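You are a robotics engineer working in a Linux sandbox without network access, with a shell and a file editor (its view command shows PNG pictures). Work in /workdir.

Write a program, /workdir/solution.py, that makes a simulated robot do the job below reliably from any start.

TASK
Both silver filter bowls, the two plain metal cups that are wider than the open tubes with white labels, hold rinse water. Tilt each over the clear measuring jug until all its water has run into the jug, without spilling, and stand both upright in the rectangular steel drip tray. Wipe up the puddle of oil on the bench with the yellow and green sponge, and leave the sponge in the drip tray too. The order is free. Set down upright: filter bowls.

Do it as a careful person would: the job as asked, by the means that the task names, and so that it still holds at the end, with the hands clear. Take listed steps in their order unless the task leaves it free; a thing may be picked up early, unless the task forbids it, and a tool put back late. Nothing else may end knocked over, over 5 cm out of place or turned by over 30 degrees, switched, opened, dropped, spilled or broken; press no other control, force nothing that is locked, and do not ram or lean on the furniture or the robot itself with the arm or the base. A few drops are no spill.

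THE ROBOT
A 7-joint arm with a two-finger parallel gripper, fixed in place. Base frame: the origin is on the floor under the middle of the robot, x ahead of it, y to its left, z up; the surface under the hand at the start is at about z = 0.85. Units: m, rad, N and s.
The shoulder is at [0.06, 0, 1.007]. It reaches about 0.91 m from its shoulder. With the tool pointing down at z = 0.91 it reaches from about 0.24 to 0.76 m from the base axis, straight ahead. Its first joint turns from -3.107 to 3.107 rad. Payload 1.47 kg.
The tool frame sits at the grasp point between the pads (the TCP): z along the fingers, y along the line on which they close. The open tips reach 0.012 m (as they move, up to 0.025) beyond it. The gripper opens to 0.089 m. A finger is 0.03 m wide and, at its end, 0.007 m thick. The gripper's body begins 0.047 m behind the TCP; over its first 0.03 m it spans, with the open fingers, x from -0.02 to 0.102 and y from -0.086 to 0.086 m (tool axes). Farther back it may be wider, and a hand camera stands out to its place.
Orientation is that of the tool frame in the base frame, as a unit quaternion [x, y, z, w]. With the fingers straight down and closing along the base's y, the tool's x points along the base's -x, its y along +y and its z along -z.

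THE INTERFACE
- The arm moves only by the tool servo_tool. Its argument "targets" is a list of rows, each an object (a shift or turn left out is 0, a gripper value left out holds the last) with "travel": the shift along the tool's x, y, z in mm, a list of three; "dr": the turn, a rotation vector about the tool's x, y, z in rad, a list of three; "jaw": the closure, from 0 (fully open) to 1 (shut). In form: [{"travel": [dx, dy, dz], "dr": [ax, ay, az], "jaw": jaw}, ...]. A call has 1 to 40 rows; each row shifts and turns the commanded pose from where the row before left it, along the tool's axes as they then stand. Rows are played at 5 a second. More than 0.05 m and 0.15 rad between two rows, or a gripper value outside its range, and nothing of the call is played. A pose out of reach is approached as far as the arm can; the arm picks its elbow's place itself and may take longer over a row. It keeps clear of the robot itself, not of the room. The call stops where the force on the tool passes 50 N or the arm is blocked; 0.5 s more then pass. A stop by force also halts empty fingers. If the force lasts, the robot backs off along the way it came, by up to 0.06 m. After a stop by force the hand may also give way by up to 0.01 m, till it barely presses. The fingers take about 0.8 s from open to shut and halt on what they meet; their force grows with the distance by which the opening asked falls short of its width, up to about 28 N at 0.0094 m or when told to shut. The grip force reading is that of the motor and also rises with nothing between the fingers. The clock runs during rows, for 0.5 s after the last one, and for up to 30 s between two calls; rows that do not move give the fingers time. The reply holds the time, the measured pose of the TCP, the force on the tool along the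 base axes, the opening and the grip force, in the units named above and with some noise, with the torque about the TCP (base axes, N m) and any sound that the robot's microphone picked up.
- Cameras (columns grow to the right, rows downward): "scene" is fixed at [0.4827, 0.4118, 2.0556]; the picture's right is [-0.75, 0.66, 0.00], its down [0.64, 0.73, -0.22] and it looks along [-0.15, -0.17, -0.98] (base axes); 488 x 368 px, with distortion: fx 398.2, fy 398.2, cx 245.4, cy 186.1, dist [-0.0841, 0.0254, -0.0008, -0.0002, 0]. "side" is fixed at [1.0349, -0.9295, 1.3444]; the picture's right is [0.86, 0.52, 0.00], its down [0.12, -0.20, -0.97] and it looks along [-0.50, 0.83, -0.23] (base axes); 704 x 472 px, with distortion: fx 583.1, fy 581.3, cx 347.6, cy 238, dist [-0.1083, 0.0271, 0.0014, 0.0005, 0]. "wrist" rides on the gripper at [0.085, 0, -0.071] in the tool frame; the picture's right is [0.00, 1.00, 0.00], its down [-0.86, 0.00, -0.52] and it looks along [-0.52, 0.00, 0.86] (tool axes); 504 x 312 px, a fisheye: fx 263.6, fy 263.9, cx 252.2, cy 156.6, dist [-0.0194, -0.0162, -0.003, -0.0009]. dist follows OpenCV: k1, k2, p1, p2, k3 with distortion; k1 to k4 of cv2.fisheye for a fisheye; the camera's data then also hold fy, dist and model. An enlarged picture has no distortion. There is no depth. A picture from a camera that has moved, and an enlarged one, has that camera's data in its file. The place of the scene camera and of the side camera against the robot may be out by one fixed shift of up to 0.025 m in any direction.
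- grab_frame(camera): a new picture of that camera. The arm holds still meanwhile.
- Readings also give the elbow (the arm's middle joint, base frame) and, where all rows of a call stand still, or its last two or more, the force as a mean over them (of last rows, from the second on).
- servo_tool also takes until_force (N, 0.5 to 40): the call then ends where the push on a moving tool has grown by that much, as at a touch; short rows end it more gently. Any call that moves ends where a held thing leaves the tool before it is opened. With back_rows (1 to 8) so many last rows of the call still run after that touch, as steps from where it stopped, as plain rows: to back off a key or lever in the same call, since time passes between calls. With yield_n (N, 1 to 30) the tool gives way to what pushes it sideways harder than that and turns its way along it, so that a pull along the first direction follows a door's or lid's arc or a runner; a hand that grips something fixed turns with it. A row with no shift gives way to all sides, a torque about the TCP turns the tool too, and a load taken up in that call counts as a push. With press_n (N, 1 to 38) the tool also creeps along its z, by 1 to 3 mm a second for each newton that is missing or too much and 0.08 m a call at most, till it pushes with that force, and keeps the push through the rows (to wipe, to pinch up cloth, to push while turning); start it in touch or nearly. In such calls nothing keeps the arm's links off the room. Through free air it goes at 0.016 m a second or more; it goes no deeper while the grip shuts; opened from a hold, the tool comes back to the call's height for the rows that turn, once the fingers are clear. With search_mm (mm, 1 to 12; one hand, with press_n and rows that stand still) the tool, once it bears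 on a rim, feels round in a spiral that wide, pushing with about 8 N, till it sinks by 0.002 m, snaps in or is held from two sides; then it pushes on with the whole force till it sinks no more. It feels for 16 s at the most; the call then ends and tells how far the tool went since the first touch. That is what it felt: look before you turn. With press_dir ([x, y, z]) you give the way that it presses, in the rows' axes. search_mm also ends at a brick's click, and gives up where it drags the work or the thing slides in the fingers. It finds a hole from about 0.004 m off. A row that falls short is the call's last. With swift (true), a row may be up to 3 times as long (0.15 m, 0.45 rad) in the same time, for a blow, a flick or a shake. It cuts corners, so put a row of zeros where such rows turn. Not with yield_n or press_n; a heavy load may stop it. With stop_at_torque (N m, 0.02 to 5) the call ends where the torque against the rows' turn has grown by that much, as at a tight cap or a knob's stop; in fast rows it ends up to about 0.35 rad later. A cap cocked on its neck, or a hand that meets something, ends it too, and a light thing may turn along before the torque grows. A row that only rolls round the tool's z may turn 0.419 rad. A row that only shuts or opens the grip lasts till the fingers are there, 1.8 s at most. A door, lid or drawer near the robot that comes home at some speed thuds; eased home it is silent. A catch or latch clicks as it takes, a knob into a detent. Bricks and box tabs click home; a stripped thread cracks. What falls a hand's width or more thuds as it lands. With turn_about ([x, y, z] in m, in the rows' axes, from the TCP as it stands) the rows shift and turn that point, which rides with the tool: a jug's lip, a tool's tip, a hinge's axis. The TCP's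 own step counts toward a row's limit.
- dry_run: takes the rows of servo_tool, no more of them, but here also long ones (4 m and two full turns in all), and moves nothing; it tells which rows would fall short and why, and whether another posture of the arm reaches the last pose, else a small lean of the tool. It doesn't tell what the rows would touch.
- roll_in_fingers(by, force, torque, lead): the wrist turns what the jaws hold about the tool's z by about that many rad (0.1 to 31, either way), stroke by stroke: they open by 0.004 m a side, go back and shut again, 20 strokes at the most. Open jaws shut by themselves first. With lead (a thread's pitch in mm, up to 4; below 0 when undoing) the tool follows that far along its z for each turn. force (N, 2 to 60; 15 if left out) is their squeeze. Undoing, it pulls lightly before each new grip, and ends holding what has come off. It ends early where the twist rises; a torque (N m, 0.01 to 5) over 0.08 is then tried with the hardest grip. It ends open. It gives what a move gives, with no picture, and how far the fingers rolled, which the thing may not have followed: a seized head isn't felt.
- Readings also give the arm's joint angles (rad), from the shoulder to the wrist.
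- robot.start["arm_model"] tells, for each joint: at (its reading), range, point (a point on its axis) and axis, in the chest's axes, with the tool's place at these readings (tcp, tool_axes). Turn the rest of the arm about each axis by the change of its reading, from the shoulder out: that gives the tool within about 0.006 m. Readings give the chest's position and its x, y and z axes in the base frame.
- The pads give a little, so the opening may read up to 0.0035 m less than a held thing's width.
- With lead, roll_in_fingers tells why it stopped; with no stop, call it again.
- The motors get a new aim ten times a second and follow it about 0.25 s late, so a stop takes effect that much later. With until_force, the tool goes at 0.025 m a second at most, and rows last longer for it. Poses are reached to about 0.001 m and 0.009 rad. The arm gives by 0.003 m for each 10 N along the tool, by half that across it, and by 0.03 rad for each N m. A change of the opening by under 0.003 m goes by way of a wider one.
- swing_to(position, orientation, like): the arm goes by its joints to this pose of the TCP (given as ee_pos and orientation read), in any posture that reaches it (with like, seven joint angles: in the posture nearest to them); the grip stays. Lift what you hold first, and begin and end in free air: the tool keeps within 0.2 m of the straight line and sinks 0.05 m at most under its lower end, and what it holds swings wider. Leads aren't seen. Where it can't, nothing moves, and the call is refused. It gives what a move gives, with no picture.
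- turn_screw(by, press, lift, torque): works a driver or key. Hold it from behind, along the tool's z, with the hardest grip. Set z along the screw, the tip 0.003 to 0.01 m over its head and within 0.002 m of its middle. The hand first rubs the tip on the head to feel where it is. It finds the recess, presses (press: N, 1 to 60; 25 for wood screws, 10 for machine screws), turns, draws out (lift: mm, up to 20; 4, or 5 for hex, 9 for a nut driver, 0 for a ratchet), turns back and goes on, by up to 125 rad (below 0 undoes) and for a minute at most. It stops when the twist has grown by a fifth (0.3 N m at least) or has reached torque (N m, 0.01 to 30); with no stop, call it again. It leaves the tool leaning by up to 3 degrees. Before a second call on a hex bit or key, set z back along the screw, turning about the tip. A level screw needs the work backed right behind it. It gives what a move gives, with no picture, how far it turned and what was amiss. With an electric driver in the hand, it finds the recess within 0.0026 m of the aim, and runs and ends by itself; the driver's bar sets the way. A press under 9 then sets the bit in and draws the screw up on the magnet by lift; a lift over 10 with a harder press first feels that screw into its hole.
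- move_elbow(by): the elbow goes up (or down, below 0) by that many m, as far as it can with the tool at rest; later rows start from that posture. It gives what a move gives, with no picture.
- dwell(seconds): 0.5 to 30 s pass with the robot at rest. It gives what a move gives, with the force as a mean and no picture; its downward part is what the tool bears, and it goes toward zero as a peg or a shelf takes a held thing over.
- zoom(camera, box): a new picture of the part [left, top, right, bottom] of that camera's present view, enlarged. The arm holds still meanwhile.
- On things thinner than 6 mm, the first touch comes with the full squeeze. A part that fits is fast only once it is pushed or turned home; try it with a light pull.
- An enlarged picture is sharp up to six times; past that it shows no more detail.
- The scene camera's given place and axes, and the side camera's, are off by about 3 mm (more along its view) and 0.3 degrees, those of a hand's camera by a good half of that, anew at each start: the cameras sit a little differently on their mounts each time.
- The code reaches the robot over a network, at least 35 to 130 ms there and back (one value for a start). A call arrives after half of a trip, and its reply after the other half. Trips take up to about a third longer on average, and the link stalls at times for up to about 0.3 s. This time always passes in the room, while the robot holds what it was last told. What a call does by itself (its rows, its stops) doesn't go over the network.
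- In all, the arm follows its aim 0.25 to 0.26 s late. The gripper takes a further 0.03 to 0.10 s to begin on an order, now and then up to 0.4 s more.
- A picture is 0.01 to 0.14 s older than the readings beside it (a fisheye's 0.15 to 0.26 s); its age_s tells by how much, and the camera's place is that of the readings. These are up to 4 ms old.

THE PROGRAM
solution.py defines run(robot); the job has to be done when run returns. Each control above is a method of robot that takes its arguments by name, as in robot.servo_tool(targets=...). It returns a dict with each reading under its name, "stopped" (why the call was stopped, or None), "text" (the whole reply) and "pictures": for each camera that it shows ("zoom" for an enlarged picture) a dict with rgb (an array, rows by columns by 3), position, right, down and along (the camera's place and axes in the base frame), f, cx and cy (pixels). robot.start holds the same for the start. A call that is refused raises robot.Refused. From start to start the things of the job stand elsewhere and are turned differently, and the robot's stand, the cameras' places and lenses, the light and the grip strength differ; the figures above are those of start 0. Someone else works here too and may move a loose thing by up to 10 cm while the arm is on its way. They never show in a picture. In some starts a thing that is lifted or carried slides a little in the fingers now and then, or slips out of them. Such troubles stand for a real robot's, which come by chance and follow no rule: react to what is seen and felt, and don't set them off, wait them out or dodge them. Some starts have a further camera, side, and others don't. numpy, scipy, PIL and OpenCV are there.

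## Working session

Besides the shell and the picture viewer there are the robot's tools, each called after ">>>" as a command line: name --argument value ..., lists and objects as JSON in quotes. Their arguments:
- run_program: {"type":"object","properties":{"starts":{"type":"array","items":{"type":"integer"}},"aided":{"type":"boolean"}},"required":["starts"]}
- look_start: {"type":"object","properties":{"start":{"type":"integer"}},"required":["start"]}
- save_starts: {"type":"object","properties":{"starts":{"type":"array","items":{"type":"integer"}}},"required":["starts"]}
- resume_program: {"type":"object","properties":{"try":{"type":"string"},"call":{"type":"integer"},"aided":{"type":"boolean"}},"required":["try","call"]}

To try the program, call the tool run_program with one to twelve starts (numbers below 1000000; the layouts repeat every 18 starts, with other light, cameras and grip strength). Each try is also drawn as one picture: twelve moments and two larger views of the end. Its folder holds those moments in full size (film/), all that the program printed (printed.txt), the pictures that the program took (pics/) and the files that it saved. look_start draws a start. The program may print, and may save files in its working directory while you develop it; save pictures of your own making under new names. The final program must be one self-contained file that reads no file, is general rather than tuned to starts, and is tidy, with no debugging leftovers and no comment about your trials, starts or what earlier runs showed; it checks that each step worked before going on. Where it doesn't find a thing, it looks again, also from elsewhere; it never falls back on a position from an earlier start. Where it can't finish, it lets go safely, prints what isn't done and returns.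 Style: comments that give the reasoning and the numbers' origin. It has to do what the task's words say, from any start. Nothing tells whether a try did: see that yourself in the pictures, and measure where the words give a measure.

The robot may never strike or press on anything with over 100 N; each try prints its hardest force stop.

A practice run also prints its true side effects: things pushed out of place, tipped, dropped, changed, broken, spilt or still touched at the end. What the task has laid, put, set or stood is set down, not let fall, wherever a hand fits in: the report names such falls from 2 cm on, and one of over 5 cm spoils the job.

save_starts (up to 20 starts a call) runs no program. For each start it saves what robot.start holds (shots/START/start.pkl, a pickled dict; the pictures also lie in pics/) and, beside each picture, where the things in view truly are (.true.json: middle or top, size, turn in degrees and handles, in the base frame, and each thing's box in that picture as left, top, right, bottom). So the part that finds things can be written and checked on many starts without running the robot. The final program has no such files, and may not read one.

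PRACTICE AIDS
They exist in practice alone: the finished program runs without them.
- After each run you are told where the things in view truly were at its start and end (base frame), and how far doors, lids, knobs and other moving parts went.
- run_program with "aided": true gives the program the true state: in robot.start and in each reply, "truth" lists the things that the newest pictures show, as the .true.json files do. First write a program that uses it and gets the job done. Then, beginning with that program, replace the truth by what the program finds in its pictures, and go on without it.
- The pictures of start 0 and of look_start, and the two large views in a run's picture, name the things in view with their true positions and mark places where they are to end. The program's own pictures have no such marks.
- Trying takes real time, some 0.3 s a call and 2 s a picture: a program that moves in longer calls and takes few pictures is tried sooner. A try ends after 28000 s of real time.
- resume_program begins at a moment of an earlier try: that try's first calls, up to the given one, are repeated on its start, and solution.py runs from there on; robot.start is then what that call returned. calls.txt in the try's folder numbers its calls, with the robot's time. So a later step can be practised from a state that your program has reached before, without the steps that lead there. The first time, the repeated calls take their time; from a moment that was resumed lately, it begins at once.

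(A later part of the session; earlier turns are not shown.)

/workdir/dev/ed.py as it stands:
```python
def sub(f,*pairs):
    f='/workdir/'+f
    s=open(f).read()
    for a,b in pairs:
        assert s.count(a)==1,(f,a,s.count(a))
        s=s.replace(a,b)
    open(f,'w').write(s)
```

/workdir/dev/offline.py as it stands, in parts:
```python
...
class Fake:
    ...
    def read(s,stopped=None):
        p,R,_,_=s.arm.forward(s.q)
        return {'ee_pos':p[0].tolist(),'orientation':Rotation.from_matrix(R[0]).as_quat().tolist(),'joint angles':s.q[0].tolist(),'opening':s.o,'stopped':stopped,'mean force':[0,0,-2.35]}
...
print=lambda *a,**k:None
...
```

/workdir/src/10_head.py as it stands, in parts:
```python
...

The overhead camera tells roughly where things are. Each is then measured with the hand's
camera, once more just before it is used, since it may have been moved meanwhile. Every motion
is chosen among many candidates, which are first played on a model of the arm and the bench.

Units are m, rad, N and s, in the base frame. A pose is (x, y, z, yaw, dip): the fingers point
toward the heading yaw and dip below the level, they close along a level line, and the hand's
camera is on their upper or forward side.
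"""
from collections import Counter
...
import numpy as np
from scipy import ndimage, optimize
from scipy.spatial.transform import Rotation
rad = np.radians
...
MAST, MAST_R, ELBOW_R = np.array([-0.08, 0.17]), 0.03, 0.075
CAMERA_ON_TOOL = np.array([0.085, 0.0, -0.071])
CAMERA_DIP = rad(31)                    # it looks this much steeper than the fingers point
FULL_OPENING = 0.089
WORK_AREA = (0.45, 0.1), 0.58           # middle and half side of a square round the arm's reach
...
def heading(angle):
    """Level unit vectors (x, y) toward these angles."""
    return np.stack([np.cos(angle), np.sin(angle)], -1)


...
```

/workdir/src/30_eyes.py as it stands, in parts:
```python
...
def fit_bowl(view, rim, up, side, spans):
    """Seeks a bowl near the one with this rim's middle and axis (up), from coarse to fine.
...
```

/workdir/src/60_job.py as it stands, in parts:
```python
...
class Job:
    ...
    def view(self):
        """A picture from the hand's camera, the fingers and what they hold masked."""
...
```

```bash
cd /workdir && cat src/60_job.py
```

```text
# ---------------------------------------------------------------- the job

MOST_WIPES = 4
MOST_SETBACKS = 8       # troubles in a row, with no step finished between them


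class NoWay(Trouble):
    """None of the motions that were tried on the model is clear."""


class Job:
    def __init__(self, robot):
        self.robot, self.hand = robot, Hand(robot)
        self.things = []
        self.puddle, self.oil = None, np.zeros((0, 2))
        self.hold = self.origin = None      # how a thing is held, and where it was taken
        self.wipes = self.setbacks = self.setbacks_in_hold = 0
        self.dice = np.random.default_rng(0)

    def all(self, kind):
        return [t for t in self.things if t.kind == kind]

    def one(self, kind):
        if not self.all(kind):
            raise Trouble(f"the {kind} isn't found")
        return self.all(kind)[0]

    def without(self, thing):
        return [t for t in self.things if t is not thing]

    def waiting(self, kind):
        """Those of this kind that are still outside the tray."""
        return [t for t in self.all(kind) if not in_tray(t, self.one("tray"))]

    # ------------------------------------------------------------ choosing and making moves

    def spheres(self, opening):
        held = self.hold.spheres() if self.hold else np.zeros((0, 4))
        return np.r_[hand_spheres(opening), held]

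    def rate(self, options, things=None, opening=None, travel=True):
        """The cost of each option: a list of poses, the first reached round the base."""
        here = self.hand.pose
        paths = [[here] + (arc(here, poses[0]) + poses[1:] if travel else poses)
                 for poses in options]
        return self.hand.arm.rate(self.hand.joints, paths, ARC_LEGS if travel else 0,
                                  self.spheres(opening or self.hand.opening),
                                  solids(self.things if things is None else things))

    def choose(self, costs, purpose):
        """The cheapest option; after repeated setbacks another good one, to get out of a rut."""
        if not np.isfinite(np.min(costs)):
            raise NoWay(f"there is no clear way to {purpose}")
        return np.argmin(costs + self.dice.uniform(0, max(self.setbacks - 1, 0), len(costs)))

    def travel(self, pose):
        # 0.1 m/s with a load: a sudden stop then raises a bowl's water by some 6 mm only.
        speed = dict(step=0.02, turn=0.1) if self.hold else dict(step=0.04, turn=0.14)
        self.hand.travel(pose, **speed)

    def feel_through(self, *poses):
        """Down among the things, any of which may have been moved: a touch stops the hand."""
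        self.hand.go(poses, step=0.02, until_force=4)

    def withdraw(self):
        """Up to cruising height by the clearest way; failing one, straight up."""
        here = self.hand.pose
        if here[2] > CRUISE - 0.005:
            return
        options = []
        for back in (0, 0.02, 0.05):
            for up in (0.16, 0.1, 0.05):
                high = shifted(here, up=min(up, CRUISE - here[2]), back=back)
                options.append([shifted(here, up=0.4 * back, back=back), high, gate(high)])
        self.hand.go(options[self.rate(options, travel=False).argmin()], step=0.02)

    # ------------------------------------------------------------ looking

    def view(self):
        """A picture from the hand's camera, the fingers and what they hold masked."""
        self.hand.settle()
        view = View(self.robot.grab_frame(camera="wrist")["pictures"]["wrist"])
        spheres = np.delete(self.spheres(self.hand.opening), np.s_[18:31], 0)
        place, axes = self.hand.measured()
        view.hide(place + spheres[:, :3] @ axes.T, 1.4 * spheres[:, 3])
        return view

    def looking_dip(self, dip):
        """The nearest dip at which a held thing leans by 25 degrees at most, half of what the
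        water in a bowl allows."""
        return self.hold.dip + np.clip(dip - self.hold.dip, -rad(25), rad(25)) if self.hold else dip

    def sweep(self, between):
        """Views of all that the arm can reach, each place from several sides. They are taken
        at the height at which the hand starts, 0.1 m over the tallest thing; with between,
        from halfway between the usual places."""
        # Radius, bearing and dip; farther out on the right, lest the elbow meet the mast.
        stations = [(0.38, 80, 72), (0.36, 55, 72), (0.4, 30, 72), (0.47, 5, 72), (0.52, -20, 68),
                    (0.58, -20, 42), (0.54, 5, 40), (0.52, 30, 40), (0.5, 55, 40), (0.5, 80, 40)]
        if polar(self.hand.pose)[1] < rad(30):
            stations = stations[4::-1] + stations[:4:-1]
        if between:
            stations = np.add(stations[1:], stations[:-1]) / 2
        views = []
        self.hand.move([shifted(self.hand.pose, up=max(1.22 - self.hand.pose[2], 0))], step=0.02)
        for radius, bearing, dip in stations:
            yaw = rad(bearing)
            pose = np.r_[SHOULDER[:2] + radius * heading(yaw), 1.24, yaw,
                         self.looking_dip(rad(dip)), 0]
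            if not views and not self.hold:
                self.hand.swing_square(pose)
            self.travel(pose)
            views.append(self.view())
        return views

    def look_round(self, xy, count):
        """Views from so many sides, with this place in the upper part of the picture, which
        neither the fingers nor a held thing cover."""
        _, bearing = polar(xy)
        options, extra, views = [], [], []
        for turn, back, height in product(rad(np.arange(-90, 91, 30)), (0.17, 0.1, 0.03, -0.04),
                                          (1.16, 1.24)):
            place = xy - back * heading(bearing + turn)
            dip = np.arctan2(height - BENCH, back + 0.05) + rad(5)
            options.append([np.r_[place, height, bearing + turn, self.looking_dip(dip), 0]])
            extra.append(abs(turn) + 5 * abs(back - 0.15) + 5 * height
                         + 20 * max(0.42 - polar(place)[0], 0))
        for _ in range(count):
            self.travel(options[self.choose(self.rate(options) + extra, "look")][0])
            views.append(self.view())
            apart = np.linalg.norm(np.array(options)[:, 0, :2] - self.hand.pose[:2], axis=1)
            extra = extra + 10 * np.maximum(1 - apart / 0.15, 0)
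        return views

    def survey(self):
        """Finds everything anew. If something lacks, the empty hand sweeps once more."""
        wanted = Counter(bowl=2, jug=1, tray=1, sponge=1)
        wanted -= Counter([self.hold.kind] if self.hold else [])
        views = []
        for between in (False, True):
            views += self.sweep(between)
            found = find_outlined(views, find_bench(views), wanted["bowl"])
            found += find_sponge(views, Grid(*WORK_AREA, 0.003))[:wanted["sponge"]]
            if self.puddle is None:
                self.puddle = find_puddle(views)
            lacking = wanted - Counter(t.kind for t in found) or self.puddle is None
            if self.hold or not lacking:
                break
        # What isn't seen again is still kept clear of; its score of 0 marks it as unconfirmed.
        for kind in {t.kind for t in self.things}:
            seen = [t for t in found if t.kind == kind]
            known = sorted(self.all(kind),
                           key=lambda old: min((distance(old, t) for t in seen), default=0))
            found += [replace(t, score=0) for t in known[len(seen):]]
        jugs_before, self.things = self.all("jug"), found
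        for jug in self.all("jug"):
            if jugs_before and distance(jug, jugs_before[0]) < 0.012:
                jug.yaw = jugs_before[0].yaw
            if jug.yaw is None and not self.hold:   # the clear handle shows only from close by
                jug.yaw = find_handle(views + self.look_round(jug.xy, 3), jug)
        if self.puddle is not None and not self.hold:
            self.look_for_oil(views)

    def look_for_oil(self, views):
        """Notes the oil at the puddle's place, and as far round it as wiping may push it."""
        patches = find_oil(views, Grid(self.puddle, 0.09, 0.002))
        hidden = [self.oil[box_gap(self.oil, t.xy, t.yaw, SPONGE_HALF) < 0.01]
                  for t in self.all("sponge")]
        self.oil = np.concatenate([np.zeros((0, 2))] + patches + hidden)

    def confirm(self, thing, matches, within):
        """Takes over the best match of a fresh look. If it is farther off than within, the
        motion that was chosen no longer holds."""
        if not matches or matches[0].score < 0.52:
            raise Trouble(f"the {thing.kind} isn't seen at its place")
        shift = distance(thing, matches[0])
        thing.xy, thing.yaw = matches[0].xy, matches[0].yaw
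        if shift > within:
            raise Trouble(f"the {thing.kind} is {shift:.3f} m from where it was")

    # ------------------------------------------------------------ holding and setting down

    def grip(self, thing, hold, width):
        self.hand.set_opening(width)
        self.hold, self.origin, self.things = hold, thing.xy, self.without(thing)
        self.setbacks_in_hold = 0

    def release(self):
        self.hand.set_opening(self.hold.free)
        self.hold = None

    def check_hold(self, for_use=True):
        """Makes sure that the thing is still in the hand, and fit for use. Returns the view."""
        view, kind = self.view(), self.hold.kind
        if not self.hold.follow(self.hand, view):
            self.release()
            raise Trouble(f"the {kind} has left the hand")
        if for_use and self.hold.spoilt:
            raise Trouble(f"the {kind} has slid down in the fingers")
        return view

    def touch_down(self, xy, floor, yaw):
        """Lowers what is held till it is felt to bear, at about the height foreseen."""
        self.check_hold(for_use=False)
        down = self.hold.resting(xy, floor, yaw)
        if self.hand.pose[2] > down[2] + self.hold.slack:
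            self.feel_through(shifted(down, up=self.hold.slack))
        stopped = self.hand.move([shifted(down, up=-0.012)], step=0.003, until_force=3)
        if not stopped or "as much as was asked" not in stopped:
            raise Trouble(f"no touch was felt on the way down: {stopped}")

    def leave(self, xy, floor, yaw):
        self.touch_down(xy, floor, yaw)
        self.things.append(Thing(self.hold.kind, xy, yaw, score=0))
        self.release()

    def set_down(self, places, floor):
        """Sets what is held down at the best of these places: (xy, yaw, extra cost)."""
        # Far out, the arm can't reach high over a place, and comes in on a slant.
        choices, options, extra = list(product(places, (0.16, 0.06))), [], []
        for (xy, yaw, cost), lift in choices:
            down = self.hold.resting(xy, floor, yaw)
            options.append([gate(down), shifted(down, up=lift), down])
            extra.append(cost - 3 * lift)
        costs = self.rate(options, opening=self.hold.free) + extra
        best = self.choose(costs, f"set the {self.hold.kind} down")
        (xy, yaw, _), lift = choices[best]
        self.travel(options[best][0])
        self.check_hold(for_use=False)
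        self.feel_through(*(shifted(self.hold.resting(xy, floor, yaw), up) for up in (lift, 0.04)))
        self.leave(xy, floor, yaw)

    def put_back(self):
        """Sets what is held down where it was taken; straight down, if it is still over it."""
        yaw = self.hand.pose[3]
        if np.linalg.norm((self.hold.resting(self.origin, BENCH, yaw) - self.hand.pose)[:2]) < 0.02:
            self.leave(self.origin, BENCH, yaw)
        else:
            self.withdraw()
            self.set_down([(self.origin, yaw, 0) for yaw in headings_at(self.origin)], BENCH)

    # ------------------------------------------------------------ the bowls

    def take_bowl(self, bowl):
        def way(hold, yaw):
            # The fingers come down 2 cm short of the grasp, where the bowl is narrower.
            grasp = hold.resting(bowl.xy, BENCH, yaw)
            near = shifted(grasp, back=0.02)
            return [gate(near), shifted(near, up=0.1), near,
                    *(shifted(grasp, up) for up in (0, 0.04, 0.08, 0.16)), gate(grasp)]

        # The flatter grip later reaches farther; the steeper one passes over the neighbours.
        choices = [(BowlHold.planned(rad(dip)), yaw) for dip in (30, 45)
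                   for yaw in headings_at(bowl.xy)]
        costs = self.rate([way(*c) for c in choices], self.without(bowl), FULL_OPENING)
        costs += [4 * hold.dip for hold, _ in choices]
        hold, yaw = choices[self.choose(costs, "take a bowl")]
        self.hand.set_opening(FULL_OPENING)
        self.travel(way(hold, yaw)[0])
        self.hand.go([way(hold, yaw)[1]], step=0.02)
        self.confirm(bowl, [locate([self.view()], bowl, 0.02)], within=0.015)
        for stage, within in ((2, 0.01), (3, 0.007)):
            self.feel_through(way(hold, yaw)[stage])
            self.confirm(bowl, [standing_bowl(self.view(), bowl)], within)
        rise = way(hold, yaw)[4:]
        self.grip(bowl, hold, 0)
        if not 0.064 < self.hand.opening < 0.078:
            self.release()
            self.things.append(bowl)
            raise Trouble("the fingers did not close round the bowl")
        # Checked from 4 cm on: a bowl that slips is then still between the pads.
        for poses in (rise[:1], rise[1:2], rise[2:]):
            self.hand.go(poses, step=0.015)
            self.check_hold()

    def pour(self):
        jug, hold, tilts = self.one("jug"), self.hold, POUR[:, 0]
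        choices = list(product(headings_at(jug.xy), (1, -1)))
        options = [[hold.pouring(jug, *c, tilt) for tilt in tilts] for c in choices]
        best = self.choose(self.rate([poses + poses[-2::-1] for poses in options]), "pour")
        self.travel(options[best][0])
        self.check_hold()
        aim = replace(jug)

        def tilted(degrees):
            return [hold.pouring(aim, *choices[best], d) for d in degrees]

        try:
            self.hand.go(tilted(tilts[:3]), step=0.015, turn=0.07)
            self.confirm(jug, [locate([self.check_hold()], jug, 0.12)], within=0.016)
            aim.xy = jug.xy
            self.feel_through(*tilted(tilts[2:4]))
            # One sweep of 25 degrees a second: a slow trickle clings to the bowl's wall and
            # drips off its foot, outside the jug.
            self.hand.go(tilted(np.linspace(tilts[3], tilts[-1], 14)[1:]), step=0.045)
            self.hand.load(3)       # time for the last drops
            weight = self.hand.load(3)
            self.check_hold(for_use=False)
            if weight > BOWL_WEIGHT + 0.6:      # the sensor's zero strays by up to 0.3 N
                raise Trouble(f"at {weight:.1f} N the bowl still holds water")
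            hold.empty = True
        finally:
            now = np.degrees(abs(self.hand.pose[5]))
            self.hand.go(tilted(np.linspace(now, 0, 17)[1:]), step=0.02)

    def stand_bowl(self):
        tray = self.one("tray")
        spots, room = bowl_spots(tray, self.things, another=len(self.waiting("bowl")) > 0)
        self.set_down([(xy, yaw, -100 * r) for xy, r in zip(spots, room)
                       for yaw in headings_at(xy, 120)], TRAY_FLOOR)

    # ------------------------------------------------------------ the sponge

    def take_sponge(self):
        sponge = self.one("sponge")
        _, bearing = polar(sponge.xy)

        def way(hold, yaw, turn, aside, lift):
            yaw += wrap(sponge.yaw - yaw, np.pi) + turn
            grasp = hold.resting(from_local([0, aside], sponge.xy, yaw), BENCH, yaw)
            high = shifted(grasp, up=0.16)
            high[:2] += (0.16 - lift) * (gate(grasp)[:2] - grasp[:2]) / 0.25
            return [gate(grasp), high, shifted(grasp, up=min(lift, 0.06)), grasp]

        # Leaning by 20 degrees, the hand later reaches some 8 cm farther into the tray. Set
        # aside, one finger keeps close to the sponge, where a neighbour leaves little room.
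        choices = list(product([SpongeHold(rad(dip)) for dip in (70, 55, 85)],
                               bearing + wrap(sponge.yaw + np.array([0, np.pi]) - bearing),
                               rad([0, -12, 12]), (0, -0.006, 0.006), (0.16, 0.1, 0.04)))
        costs = self.rate([way(*c) for c in choices], self.without(sponge), SpongeHold.free)
        costs += [6 * abs(hold.dip - rad(68)) + 6 * abs(turn) + 200 * abs(aside) - 2 * lift
                  for hold, _, turn, aside, lift in choices]
        choice = choices[self.choose(costs, "take the sponge")]
        self.hand.set_opening(SpongeHold.free)
        self.travel(way(*choice)[0])
        self.feel_through(*way(*choice)[1:3])
        self.confirm(sponge, find_sponge([self.view()], Grid(sponge.xy, 0.08, 0.002)), 0.012)
        self.feel_through(*way(*choice)[2:])
        self.grip(sponge, choice[0], SPONGE_GRIP)
        self.hand.go(way(*choice)[2::-1], step=0.02)
        self.check_hold()

    def wipe(self):
        choices, options, extra = [], [], []
        for yaw, sideways, overrun in product(headings_at(self.puddle), (1, 0),
                                              (0.025, 0.005, -0.012)):
            corners = strokes(self.oil, yaw, sideways, overrun)
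            poses = [self.hold.resting(xy, BENCH, yaw) for xy in corners]
            choices.append((corners[0], BENCH, yaw))
            options.append([gate(poses[0]), shifted(poses[0], up=0.15)] + poses
                           + [shifted(poses[-1], up=0.15), gate(poses[-1])])
            extra.append(-25 * overrun - 0.5 * sideways)
        best = self.choose(self.rate(options) + extra, "wipe")
        poses = options[best]
        self.travel(poses[0])
        self.feel_through(poses[1], shifted(poses[2], up=0.06))
        self.touch_down(*choices[best])
        down = (self.hand.axes.T @ -UP).tolist()
        for pose in poses[3:-2]:
            self.hand.go([np.r_[pose[:2], self.hand.pose[2], pose[3:]]], step=0.008, press_n=4,
                         press_dir=down)
        self.hand.go(poses[-2:], step=0.02)
        self.wipes += 1
        self.check_hold()
        self.look_for_oil(self.look_round(self.puddle, 2))

    def lay_sponge(self):
        tray, waiting, places = self.one("tray"), len(self.waiting("bowl")), []
        for xy, turn in product(tray_spots(tray, SPONGE_MARGIN), rad(np.arange(0, 360, 30))):
            _, bearing = polar(xy)
            yaw = bearing + wrap(tray.yaw + turn - bearing)
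            # The bowls that are still to come should keep a choice of three roomy spots.
            _, room = bowl_spots(tray, self.things + [Thing("sponge", xy, yaw)], waiting > 1)
            places.append((xy, yaw, -100 * np.sort(room)[-3:].mean() if waiting else 0))
        self.set_down(places, TRAY_FLOOR)

    # ------------------------------------------------------------ the order of the steps

    def next_steps(self):
        """What could be done now, the best first. A bowl is always tilted over the jug before
        it goes into the tray, so those in the tray are empty."""
        if isinstance(self.hold, BowlHold):
            return [self.stand_bowl if self.hold.empty else self.pour]
        oil_left = len(self.oil) and self.wipes < MOST_WIPES
        if self.hold:
            return [self.wipe if oil_left else self.lay_sponge]
        # The sponge is laid down most easily in the empty tray, so it goes first but for a bowl
        # that stands within a hand's breadth of it or of the oil.
        work = np.array([*self.oil, *(t.xy for t in self.all("sponge")), SHOULDER[:2]])
        steps = [(np.linalg.norm(work - t.xy, axis=1).min(), partial(self.take_bowl, t))
                 for t in self.waiting("bowl") if self.all("jug")]
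        if self.waiting("sponge") or oil_left and self.all("sponge"):
            steps.append((0.13 if oil_left else np.inf, self.take_sponge))
        steps = [step for _, step in sorted(steps, key=lambda pair: pair[0])]
        # A step that has failed twice gives way to the next.
        first = self.setbacks // 2 % max(len(steps), 1)
        return steps[first:] + steps[:first]

    def do_next(self):
        """Does the first step that has a clear way; returns False if nothing is left to do."""
        steps, had_hold = self.next_steps(), bool(self.hold)
        for step in steps:
            try:
                step()
            except NoWay:
                if step is steps[-1]:
                    raise
            else:
                if had_hold:    # merely taking a thing up finishes nothing
                    self.setbacks = self.setbacks_in_hold = 0
                self.withdraw()
                return True
        return False

    def recover(self):
        """Gets the hand clear after a trouble. What it holds is put back if it sits badly or
        the step has failed twice: the next look is then unhindered and the next grip fresh."""
        self.hand.adopt_measured()
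        if self.hold:
            self.check_hold(for_use=False)
            self.setbacks_in_hold += 1
            if self.hold.spoilt or self.setbacks_in_hold % 2 == 0:
                self.put_back()
        self.withdraw()

    def work(self):
        """Step by step; a survey before each thing is taken shows what the last step achieved."""
        troubled = False
        for _ in range(60):     # some five times as many steps as the job has
            try:
                if troubled:
                    self.recover()
                if troubled or not self.hold:
                    self.survey()
                troubled = False
                if not self.do_next():
                    return
            except (Trouble, self.robot.Refused) as trouble:
                print(f"Trouble: {trouble}")
                troubled = True
                self.setbacks += 1
                if self.setbacks > MOST_SETBACKS:
                    return

    def let_go(self):
        """Ends with the hand empty and clear: what it holds goes back, or else into the tray."""
        stow = self.stand_bowl if isinstance(self.hold, BowlHold) else self.lay_sponge
        for step in (self.put_back, stow):
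            try:
                if self.hold:
                    step()
                self.withdraw()
            except (Trouble, self.robot.Refused) as trouble:
                print(f"Trouble: {trouble}")

    def undone(self):
        """The parts of the job that the last survey doesn't bear out."""
        stowed = Counter(t.kind for t in self.things for tray in self.all("tray")
                         if t.score > 0 and in_tray(t, tray))
        parts = {"both bowls emptied and standing in the tray": stowed["bowl"] == 2,
                 "the oil wiped up": self.wipes and not len(self.oil),
                 "the sponge in the tray": stowed["sponge"], "the hand empty": not self.hold}
        return [part for part, done in parts.items() if not done]


def run(robot):
    job = Job(robot)
    job.work()
    job.let_go()
    undone = job.undone()
    print("Not done: " + "; ".join(undone) + "." if undone else "The job is done.")
```

```bash
cd /workdir && cat dev/ed.py; cat > dev/build.py <<'EOF'
"""Concatenates src/*.py into solution.py (plus extra files), and checks for unused names."""
import ast, glob, re, sys
parts = [open(f).read().strip("\n") for f in sorted(glob.glob("/workdir/src/*.py"))]
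text = "\n\n\n".join(parts) + "\n"
tree = ast.parse(text)
defined = []
for node in ast.walk(tree):
    if isinstance(node, (ast.FunctionDef, ast.ClassDef)):
        defined.append(node.name)
    elif isinstance(node, (ast.Import, ast.ImportFrom)):
        defined += [a.asname or a.name for a in node.names]
for node in tree.body:
    if isinstance(node, ast.Assign):
        defined += [n.id for t in node.targets for n in ast.walk(t) if isinstance(n, ast.Name)]
used = {n.id for n in ast.walk(tree) if isinstance(n, ast.Name) and isinstance(n.ctx, ast.Load)}
used |= {n.attr for n in ast.walk(tree) if isinstance(n, ast.Attribute)}
print("unused:", [d for d in defined if d not in used and not d.startswith("__") and d != "run"])
for f in ast.walk(tree):
    if isinstance(f, ast.FunctionDef):
        stored = {n.id for n in ast.walk(f) if isinstance(n, ast.Name) and isinstance(n.ctx, ast.Store)}
        stored |= {a.arg for a in f.args.args}
        loaded = {n.id for n in ast.walk(f) if isinstance(n, ast.Name) and isinstance(n.ctx, ast.Load)}
        left = stored - loaded - {"_", "self"}
        if left:
            print("unused locals in", f.name, left)
for k, line in enumerate(text.splitlines(), 1):
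    if len(line) > 100 or line != line.rstrip():
        print("line", k, len(line), line)
for extra in sys.argv[1:]:
    text += "\n\n" + open(extra).read()
open("/workdir/solution.py", "w").write(text)
print(len(text.splitlines()), "lines")
EOF
python dev/build.py
```

```text
def sub(f,*pairs):
    f='/workdir/'+f
    s=open(f).read()
    for a,b in pairs:
        assert s.count(a)==1,(f,a,s.count(a))
        s=s.replace(a,b)
    open(f,'w').write(s)
unused: ['optimize', 'CAMERA_ON_TOOL', 'CAMERA_DIP']
line 542 102         small = cv2.resize(view.rgb, None, fx=1 / shrink, fy=1 / shrink, interpolation=cv2.INTER_AREA)
line 839 101         rim, lean, score = fit_bowl(view, place + axes @ self.rim, axes @ self.up, axes[:, 1], spans)
1408 lines
```

```bash
cd /workdir && python - <<'EOF'
import sys; sys.path.insert(0,'dev')
from ed import sub
sub('src/10_head.py',
('''The overhead camera tells roughly where things are. Each is then measured with the hand's
camera, once more just before it is used, since it may have been moved meanwhile. Every motion
is chosen among many candidates, which are first played on a model of the arm and the bench.

Units are m, rad, N and s, in the base frame. A pose is (x, y, z, yaw, dip): the fingers point
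toward the heading yaw and dip below the level, they close along a level line, and the hand's
camera is on their upper or forward side.
''','''All is found with the hand's camera, whose place is known best and which gets close enough to
show the clear jug. The bench is surveyed before each thing is taken, which also shows what the
last step achieved. A bowl, the jug and the sponge are measured once more just before the hand
gets to them, since they may have been moved meanwhile. Every motion is chosen among many
candidates, which are first played on a model of the arm and the bench.

Units are m, rad, N and s, in the base frame. A pose is (x, y, z, yaw, dip, roll): the fingers
point toward the heading yaw and dip below the level, with the hand's camera on their upper or
forward side. They close along a level line, unless the hand is rolled about the heading.
'''),
('from scipy import ndimage, optimize','from scipy import ndimage'),
('''CAMERA_ON_TOOL = np.array([0.085, 0.0, -0.071])
CAMERA_DIP = rad(31)                    # it looks this much steeper than the fingers point
''',''))
sub('src/30_eyes.py',
('''        small = cv2.resize(view.rgb, None, fx=1 / shrink, fy=1 / shrink, interpolation=cv2.INTER_AREA)
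''','''        small = cv2.resize(view.rgb, None, None, 1 / shrink, 1 / shrink, cv2.INTER_AREA)
'''))
sub('src/50_holds.py',
('''        rim, lean, score = fit_bowl(view, place + axes @ self.rim, axes @ self.up, axes[:, 1], spans)
''','''        expected = place + axes @ self.rim
        rim, lean, score = fit_bowl(view, expected, axes @ self.up, axes[:, 1], spans)
'''))
sub('src/60_job.py',
('''        """Views of all that the arm can reach, each place from several sides. They are taken
        at the height at which the hand starts, 0.1 m over the tallest thing; with between,
        from halfway between the usual places."""''','''        """Views of all that the arm can reach, each place from several sides. They are taken
        from 0.1 m over the tallest thing; with between, from halfway between the usual places."""'''))
EOF
python dev/build.py; python - <<'EOF'
import cv2, numpy as np
a=np.random.rand(312,504,3).astype(np.float32)
for s in (4,2,1):
    print(np.array_equal(cv2.resize(a,None,None,1/s,1/s,cv2.INTER_AREA), cv2.resize(a,None,fx=1/s,fy=1/s,interpolation=cv2.INTER_AREA)))
print(cv2.__version__, np.__version__)
import sys; print(sys.version)
EOF
cat dev/offrun.sh; sed -n 1,30p dev/offline.py
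```

```text
unused: []
1408 lines
True
True
True
4.12.0 2.3.5
3.13.15 (main, Aug  5 2026, 12:25:43) [GCC 15.3.0]
#!/bin/bash
cd /workdir/dev; export OMP_NUM_THREADS=1
(python offline.py $(seq $1 2 $2) > o1.txt 2>&1 & python offline.py $(seq $(($1+1)) 2 $2) > o2.txt 2>&1; wait)
echo ok: $(cat o1.txt o2.txt | grep -c " ok ") of $(cat o1.txt o2.txt | wc -l)
cat o1.txt o2.txt | grep -E "FAIL|Troub|Error|gap-0.0[1-9]|/[12]\(" | sed -E 's/\(a[-0-9]+,d[0-9]+\)//g' | cut -c1-230 | head -20
import warnings;warnings.simplefilter("ignore")
import traceback,sys,time,common,glob,builtins
exec(''.join(open(f).read() for f in sorted(glob.glob('/workdir/src/*.py')))+open('/workdir/dev/aided.py').read())
class Fake:
    class Refused(Exception): pass
    def __init__(s,start):
        s.start=start;s.arm=Arm(start);s.q=np.array([start['joint angles']]);s.p=np.array(start['ee_pos']);s.R=Rotation.from_quat(start['orientation']).as_matrix();s.o=0.089;s.worst=1;s.job=None
    def read(s,stopped=None):
        p,R,_,_=s.arm.forward(s.q)
        return {'ee_pos':p[0].tolist(),'orientation':Rotation.from_matrix(R[0]).as_quat().tolist(),'joint angles':s.q[0].tolist(),'opening':s.o,'stopped':stopped,'mean force':[0,0,-2.35]}
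    def servo_tool(s,targets,until_force=None,**k):
        until_force=until_force==3
        if until_force: targets=targets[:-4]
        for t in targets:
            if 'jaw' in t: s.o=max(0.089*(1-t['jaw']),0.0715 if t['jaw']==1 else 0)
            s.p=s.p+s.R@np.array(t.get('travel',[0,0,0]))/1000;s.R=s.R@Rotation.from_rotvec(t.get('dr',[0,0,0])).as_matrix()
            e=Rotation.from_matrix(s.R@tool_axes(np.zeros(6)).T).as_euler('ZXY');s.q=s.arm.step(s.q,np.r_[s.p,e[0],e[2],e[1]][None],4)
            s.q=np.clip(s.q,*np.array(s.start['arm_model']['range']).T)
            g=s.arm.gaps(s.arm.forward(s.q),hand_spheres(s.o),solids([t for t in s.job.things if t.kind in('jug','housing','dish','tube','tray')]))[0];
            if g.min()<s.worst: s.worst=g.min();s.which=(int(g.argmin())-len(g),s.job.log[-1] if s.job.log else '','<'.join(f.name for f in traceback.extract_stack()[::-1][3:7]),s.q[0].round(1).tolist() if VERB else '')
        return s.read('as much as was asked' if until_force else None)
    def dwell(s,seconds): return s.read()
    def swing_to(s,position,like,orientation):
        s.swings+=1;s.big=max(s.big,np.abs(s.q-like).max());s.q=np.array([like]);s.p=np.array(position);s.R=Rotation.from_quat(orientation).as_matrix();return s.read()
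    swings=0;big=0
def why(arm,q_now,path,spheres,obstacles,names):
    q=arm.squared(q_now,path[0])[None];first=arm.gaps(arm.forward(q),spheres,obstacles)[0];least=np.minimum(0.003,first-0.002)
    path=np.array(path)
    for leg in range(len(path)-1):
        count=max(1,int(np.ceil((np.abs(path[leg+1]-path[leg])/[0.03,0.03,0.03,0.15,0.15,0.15]).max())))
```

>>> run_program --starts '[72,73,74,75,76,77,78,79,80]'

```text
start 72: the program ran to its end; ended at 621 s after 415 calls; force stops 0; side effects: none; picture: runs/019_start72/film.png
truly, at the start (base frame, m): filter bowl middle [0.285, 0.412, 0.91], turned 42.0 degrees; measuring jug middle [0.354, 0.184, 0.922], turned 48.0 degrees; drip tray top [0.578, -0.066, 0.854], turned 45.0 degrees; filter bowl middle [0.073, 0.368, 0.91], turned -14.0 degrees; sponge middle [0.52, 0.481, 0.866]
truly, at the end (base frame, m): filter bowl middle [0.553, -0.159, 0.914], turned 169.0 degrees; measuring jug middle [0.354, 0.184, 0.922], turned 48.0 degrees; drip tray top [0.578, -0.066, 0.854], turned 45.0 degrees; filter bowl middle [0.675, -0.036, 0.914], turned 177.0 degrees; sponge middle [0.569, -0.057, 0.87]; drip tray middle [0.578, -0.066, 0.875], turned 45.0 degrees
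truly, parts that move: tare key slides from 0 (shut) to 2 (open) mm: -0 at the start, -0 to -0 on the way, -0 at the end; ultrasonic bath power button slides from 0 (shut) to 2 (open) mm: -0 at the start, -0 to -0 on the way, -0 at the end; ultrasonic bath timer knob turns from 0 (shut) to 270 (open) degrees: 0 at the start, 0 to 0 on the way, 0 at the end
Trouble: the bowl has slid down in the fingers
The job is done.

start 73: the program ran to its end; ended at 519 s after 334 calls; force stops 0; side effects: none; picture: runs/019_start73/film.png
truly, at the start (base frame, m): filter bowl middle [0.328, 0.194, 0.91], turned -54.0 degrees; measuring jug middle [0.531, 0.048, 0.922], turned -155.0 degrees; drip tray top [0.723, -0.182, 0.854], turned 141.0 degrees; filter bowl middle [0.233, 0.312, 0.91], turned -54.0 degrees; sponge middle [0.462, 0.488, 0.866]
truly, at the end (base frame, m): filter bowl middle [0.763, -0.27, 0.914], turned 129.0 degrees; measuring jug middle [0.531, 0.048, 0.922], turned -155.0 degrees; drip tray top [0.723, -0.182, 0.854], turned 141.0 degrees; filter bowl middle [0.688, -0.09, 0.914], turned -168.0 degrees; sponge middle [0.698, -0.174, 0.87]; drip tray middle [0.723, -0.182, 0.875], turned 141.0 degrees
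truly, parts that move: tare key slides from 0 (shut) to 2 (open) mm: -0 at the start, -0 to -0 on the way, -0 at the end; ultrasonic bath timer knob turns from 0 (shut) to 270 (open) degrees: 0 at the start, 0 to 0 on the way, 0 at the end; ultrasonic bath power button slides from 0 (shut) to 2 (open) mm: -0 at the start, -0 to -0 on the way, -0 at the end
The job is done.

start 74: the program ran to its end; ended at 546 s after 363 calls; force stops 0; side effects: none; picture: runs/019_start74/film.png
truly, at the start (base frame, m): filter bowl middle [0.438, 0.179, 0.91], turned 115.0 degrees; measuring jug middle [0.505, 0.067, 0.922], turned 45.0 degrees; drip tray top [0.668, -0.14, 0.854], turned -67.0 degrees; filter bowl middle [0.325, 0.246, 0.91], turned 161.0 degrees; sponge middle [0.318, 0.419, 0.866]
truly, at the end (base frame, m): filter bowl middle [0.66, -0.233, 0.914], turned 158.0 degrees; measuring jug middle [0.505, 0.067, 0.922], turned 45.0 degrees; drip tray top [0.668, -0.14, 0.854], turned -67.0 degrees; filter bowl middle [0.591, -0.077, 0.914], turned -87.0 degrees; sponge middle [0.704, -0.122, 0.87]; drip tray middle [0.668, -0.14, 0.875], turned -67.0 degrees
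truly, parts that move: tare key slides from 0 (shut) to 2 (open) mm: -0 at the start, -0 to -0 on the way, -0 at the end; ultrasonic bath timer knob turns from 0 (shut) to 270 (open) degrees: 0 at the start, 0 to 0 on the way, 0 at the end; ultrasonic bath power button slides from 0 (shut) to 2 (open) mm: -0 at the start, -0 to -0 on the way, -0 at the end
The job is done.

start 75: the program ran to its end; ended at 519 s after 360 calls; force stops 0; side effects: none; picture: runs/019_start75/film.png
truly, at the start (base frame, m): filter bowl middle [0.406, 0.225, 0.91], turned 138.0 degrees; measuring jug middle [0.45, 0.04, 0.922], turned 23.0 degrees; drip tray top [0.665, -0.113, 0.854], turned -45.0 degrees; filter bowl middle [0.232, 0.344, 0.91], turned 42.0 degrees; sponge middle [0.258, 0.465, 0.866]
truly, at the end (base frame, m): filter bowl middle [0.693, -0.198, 0.914], turned 36.0 degrees; measuring jug middle [0.45, 0.04, 0.922], turned 23.0 degrees; drip tray top [0.665, -0.113, 0.854], turned -45.0 degrees; filter bowl middle [0.698, -0.075, 0.914], turned 165.0 degrees; sponge middle [0.582, -0.077, 0.87]; drip tray middle [0.665, -0.113, 0.875], turned -45.0 degrees
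truly, parts that move: tare key slides from 0 (shut) to 2 (open) mm: -0 at the start, -0 to -0 on the way, -0 at the end; ultrasonic bath power button slides from 0 (shut) to 2 (open) mm: -0 at the start, -0 to -0 on the way, -0 at the end; ultrasonic bath timer knob turns from 0 (shut) to 270 (open) degrees: 0 at the start, 0 to 0 on the way, 0 at the end
The job is done.

start 76: the program ran to its end; ended at 566 s after 390 calls; force stops 0; side effects: none; picture: runs/019_start76/film.png
truly, at the start (base frame, m): filter bowl middle [0.303, 0.116, 0.91], turned -51.0 degrees; measuring jug middle [0.559, 0.007, 0.922], turned 17.0 degrees; drip tray top [0.719, -0.245, 0.854], turned -43.0 degrees; filter bowl middle [0.182, 0.42, 0.91], turned 47.0 degrees; sponge middle [0.524, 0.461, 0.866]
truly, at the end (base frame, m): filter bowl middle [0.752, -0.338, 0.914], turned -45.0 degrees; measuring jug middle [0.559, 0.007, 0.922], turned 17.0 degrees; drip tray top [0.719, -0.245, 0.854], turned -43.0 degrees; filter bowl middle [0.69, -0.153, 0.914], turned -78.0 degrees; sponge middle [0.69, -0.239, 0.87]; drip tray middle [0.719, -0.245, 0.875], turned -43.0 degrees
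truly, parts that move: tare key slides from 0 (shut) to 2 (open) mm: -0 at the start, -0 to -0 on the way, -0 at the end; ultrasonic bath timer knob turns from 0 (shut) to 270 (open) degrees: 0 at the start, 0 to 0 on the way, 0 at the end; ultrasonic bath power button slides from 0 (shut) to 2 (open) mm: -0 at the start, -0 to -0 on the way, -0 at the end
The job is done.

start 77: the program ran to its end; ended at 577 s after 363 calls; force stops 0; side effects: none; picture: runs/019_start77/film.png
truly, at the start (base frame, m): filter bowl middle [0.254, 0.218, 0.91], turned -89.0 degrees; measuring jug middle [0.443, 0.029, 0.922], turned 44.0 degrees; drip tray top [0.695, -0.261, 0.854], turned 120.0 degrees; filter bowl middle [0.138, 0.303, 0.91], turned -28.0 degrees; sponge middle [0.587, 0.308, 0.866]
truly, at the end (base frame, m): filter bowl middle [0.696, -0.364, 0.914], turned 134.0 degrees; measuring jug middle [0.443, 0.029, 0.922], turned 44.0 degrees; drip tray top [0.695, -0.261, 0.854], turned 120.0 degrees; filter bowl middle [0.61, -0.205, 0.914], turned 41.0 degrees; sponge middle [0.68, -0.265, 0.87]; drip tray middle [0.695, -0.261, 0.875], turned 120.0 degrees; metal sleeve middle [0.795, -0.032, 0.905], turned -33.0 degrees
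truly, parts that move: tare key slides from 0 (shut) to 2 (open) mm: -0 at the start, -0 to -0 on the way, -0 at the end; ultrasonic bath power button slides from 0 (shut) to 2 (open) mm: -0 at the start, -0 to -0 on the way, -0 at the end; ultrasonic bath timer knob turns from 0 (shut) to 270 (open) degrees: 0 at the start, 0 to 0 on the way, 0 at the end
The job is done.

start 78: the program ran to its end; ended at 566 s after 370 calls; force stops 0; side effects: none; picture: runs/019_start78/film.png
truly, at the start (base frame, m): filter bowl middle [0.414, 0.123, 0.91], turned -161.0 degrees; measuring jug middle [0.557, -0.022, 0.922], turned 61.0 degrees; drip tray top [0.754, -0.214, 0.854], turned -134.0 degrees; filter bowl middle [0.331, 0.308, 0.91], turned 23.0 degrees; sponge middle [0.53, 0.406, 0.866]
truly, at the end (base frame, m): filter bowl middle [0.728, -0.301, 0.914], turned -114.0 degrees; measuring jug middle [0.557, -0.022, 0.922], turned 61.0 degrees; drip tray top [0.754, -0.214, 0.854], turned -134.0 degrees; filter bowl middle [0.655, -0.243, 0.914], turned -108.0 degrees; sponge middle [0.749, -0.199, 0.87]; filter housing middle [0.771, 0.156, 0.995], turned -41.0 degrees; metal sleeve middle [0.866, -0.032, 0.905], turned -33.0 degrees; drip tray middle [0.754, -0.214, 0.875], turned -134.0 degrees
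truly, parts that move: tare key slides from 0 (shut) to 2 (open) mm: -0 at the start, -0 to -0 on the way, -0 at the end; ultrasonic bath timer knob turns from 0 (shut) to 270 (open) degrees: 0 at the start, 0 to 0 on the way, 0 at the end; ultrasonic bath power button slides from 0 (shut) to 2 (open) mm: -0 at the start, -0 to -0 on the way, -0 at the end
The job is done.

start 79: the program ran to its end; ended at 553 s after 357 calls; force stops 0; side effects: none; picture: runs/019_start79/film.png
truly, at the start (base frame, m): filter bowl middle [0.376, 0.12, 0.91], turned -25.0 degrees; measuring jug middle [0.541, 0.032, 0.922], turned 45.0 degrees; drip tray top [0.755, -0.225, 0.854], turned 155.0 degrees; filter bowl middle [0.269, 0.269, 0.91], turned -174.0 degrees; sponge middle [0.541, 0.411, 0.866]
truly, at the end (base frame, m): filter bowl middle [0.659, -0.228, 0.914], turned 37.0 degrees; measuring jug middle [0.541, 0.032, 0.922], turned 45.0 degrees; drip tray top [0.755, -0.225, 0.854], turned 155.0 degrees; filter bowl middle [0.826, -0.207, 0.914], turned -152.0 degrees; sponge middle [0.738, -0.201, 0.87]; drip tray middle [0.755, -0.225, 0.875], turned 155.0 degrees
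truly, parts that move: tare key slides from 0 (shut) to 2 (open) mm: -0 at the start, -0 to -0 on the way, -0 at the end; ultrasonic bath timer knob turns from 0 (shut) to 270 (open) degrees: 0 at the start, 0 to 0 on the way, 0 at the end; ultrasonic bath power button slides from 0 (shut) to 2 (open) mm: -0 at the start, -0 to -0 on the way, -0 at the end; sander trigger turns from 0 (shut) to 6 (open) degrees: -0 at the start, -0 to -0 on the way, -0 at the end
The job is done.

start 80: the program ran to its end; ended at 514 s after 345 calls; force stops 0; side effects: none; picture: runs/019_start80/film.png
truly, at the start (base frame, m): filter bowl middle [0.382, 0.154, 0.91], turned -77.0 degrees; measuring jug middle [0.505, 0.067, 0.922], turned 45.0 degrees; drip tray top [0.666, -0.147, 0.854], turned 141.0 degrees; filter bowl middle [0.259, 0.224, 0.91], turned 59.0 degrees; sponge middle [0.532, 0.475, 0.866]
truly, at the end (base frame, m): filter bowl middle [0.573, -0.126, 0.914], turned -133.0 degrees; measuring jug middle [0.505, 0.067, 0.922], turned 45.0 degrees; drip tray top [0.666, -0.147, 0.854], turned 141.0 degrees; filter bowl middle [0.706, -0.235, 0.914], turned 65.0 degrees; sponge middle [0.675, -0.136, 0.87]; drip tray middle [0.666, -0.147, 0.875], turned 141.0 degrees
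truly, parts that move: tare key slides from 0 (shut) to 2 (open) mm: -0 at the start, -0 to -0 on the way, -0 at the end; ultrasonic bath power button slides from 0 (shut) to 2 (open) mm: -0 at the start, -0 to -0 on the way, -0 at the end; ultrasonic bath timer knob turns from 0 (shut) to 270 (open) degrees: 0 at the start, 0 to 0 on the way, 0 at the end
The job is done.
```

View /workdir/runs/019_start72/film.png

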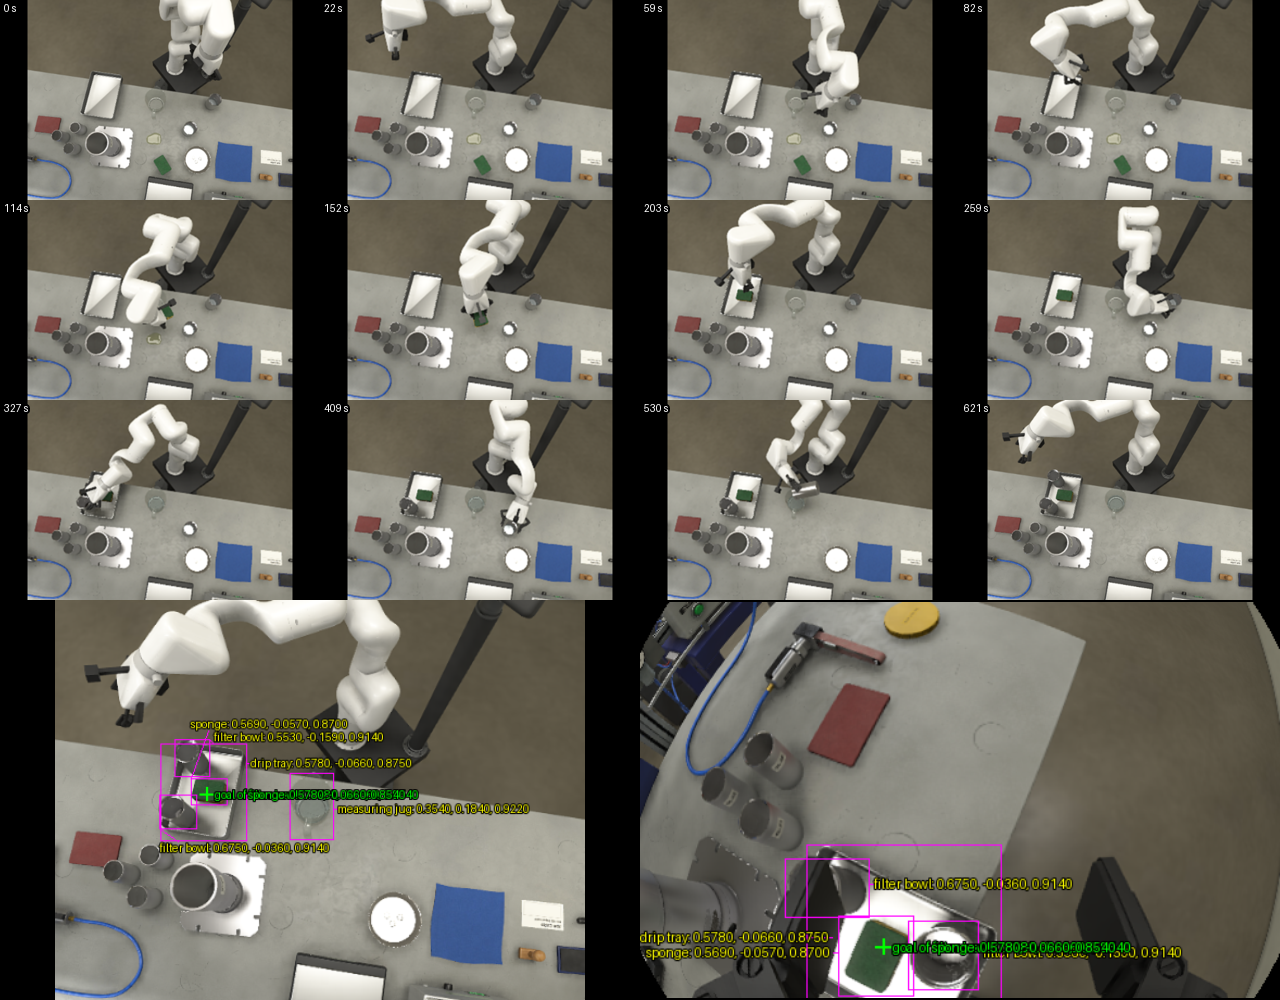

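```bash
cd /workdir && ls runs/019_start72 runs/019_start72/film && ls runs/019_start72/pics | tail -5 && cat runs/019_start72/printed.txt && head -20 runs/019_start72/calls.txt
```

```text
runs/019_start72:
calls.txt
film
film.png
pics
printed.txt
solution.py

runs/019_start72/film:
00_0s.png
01_22s.png
02_59s.png
03_82s.png
04_114s.png
05_152s.png
06_203s.png
07_259s.png
08_327s.png
09_409s.png
10_530s.png
11_621s.png
451_wrist.png
457_wrist.json
457_wrist.png
461_wrist.json
461_wrist.png
Trouble: the bowl has slid down in the fingers
The job is done.
1 0.8 s servo_tool
2 3.8 s swing_to
3 4.6 s servo_tool
4 5.7 s dwell
5 5.8 s grab_frame
6 7.5 s servo_tool
7 8.6 s dwell
8 8.7 s grab_frame
9 10.3 s servo_tool
10 11.4 s swing_to
11 12.4 s swing_to
12 13.5 s dwell
13 13.6 s grab_frame
14 15.5 s servo_tool
15 16.6 s dwell
16 16.6 s grab_frame
17 17.9 s servo_tool
18 18.9 s swing_to
19 19.9 s swing_to
20 21.3 s servo_tool
```

```bash
cd /workdir && cat > dev/ends.py <<'EOF'
"""First and last film frame of each try, side by side."""
import sys, glob
from PIL import Image, ImageDraw
runs=[d for a in sys.argv[1:] for d in sorted(glob.glob('/workdir/runs/'+a))]
tiles=[]
for d in runs:
    fs=sorted(glob.glob(d+'/film/*.png'))
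    a,b=Image.open(fs[0]).convert('RGB'),Image.open(fs[-1]).convert('RGB')
    w,h=a.size; s=480/w
    t=Image.new('RGB',(960,int(h*s)))
    t.paste(a.resize((480,int(h*s)),Image.LANCZOS),(0,0));t.paste(b.resize((480,int(h*s)),Image.LANCZOS),(480,0))
    ImageDraw.Draw(t).text((3,3),d.split('/')[-1],fill=(255,255,0))
    tiles.append(t)
H=max(t.size[1] for t in tiles)
m=Image.new('RGB',(1920,H*((len(tiles)+1)//2)))
for k,t in enumerate(tiles): m.paste(t,(960*(k%2),H*(k//2)))
m.save('/workdir/dev/m.png');print(m.size)
EOF
python dev/ends.py '019_start7[3-9]' 019_start80
```

```text
(1920, 1200)
```

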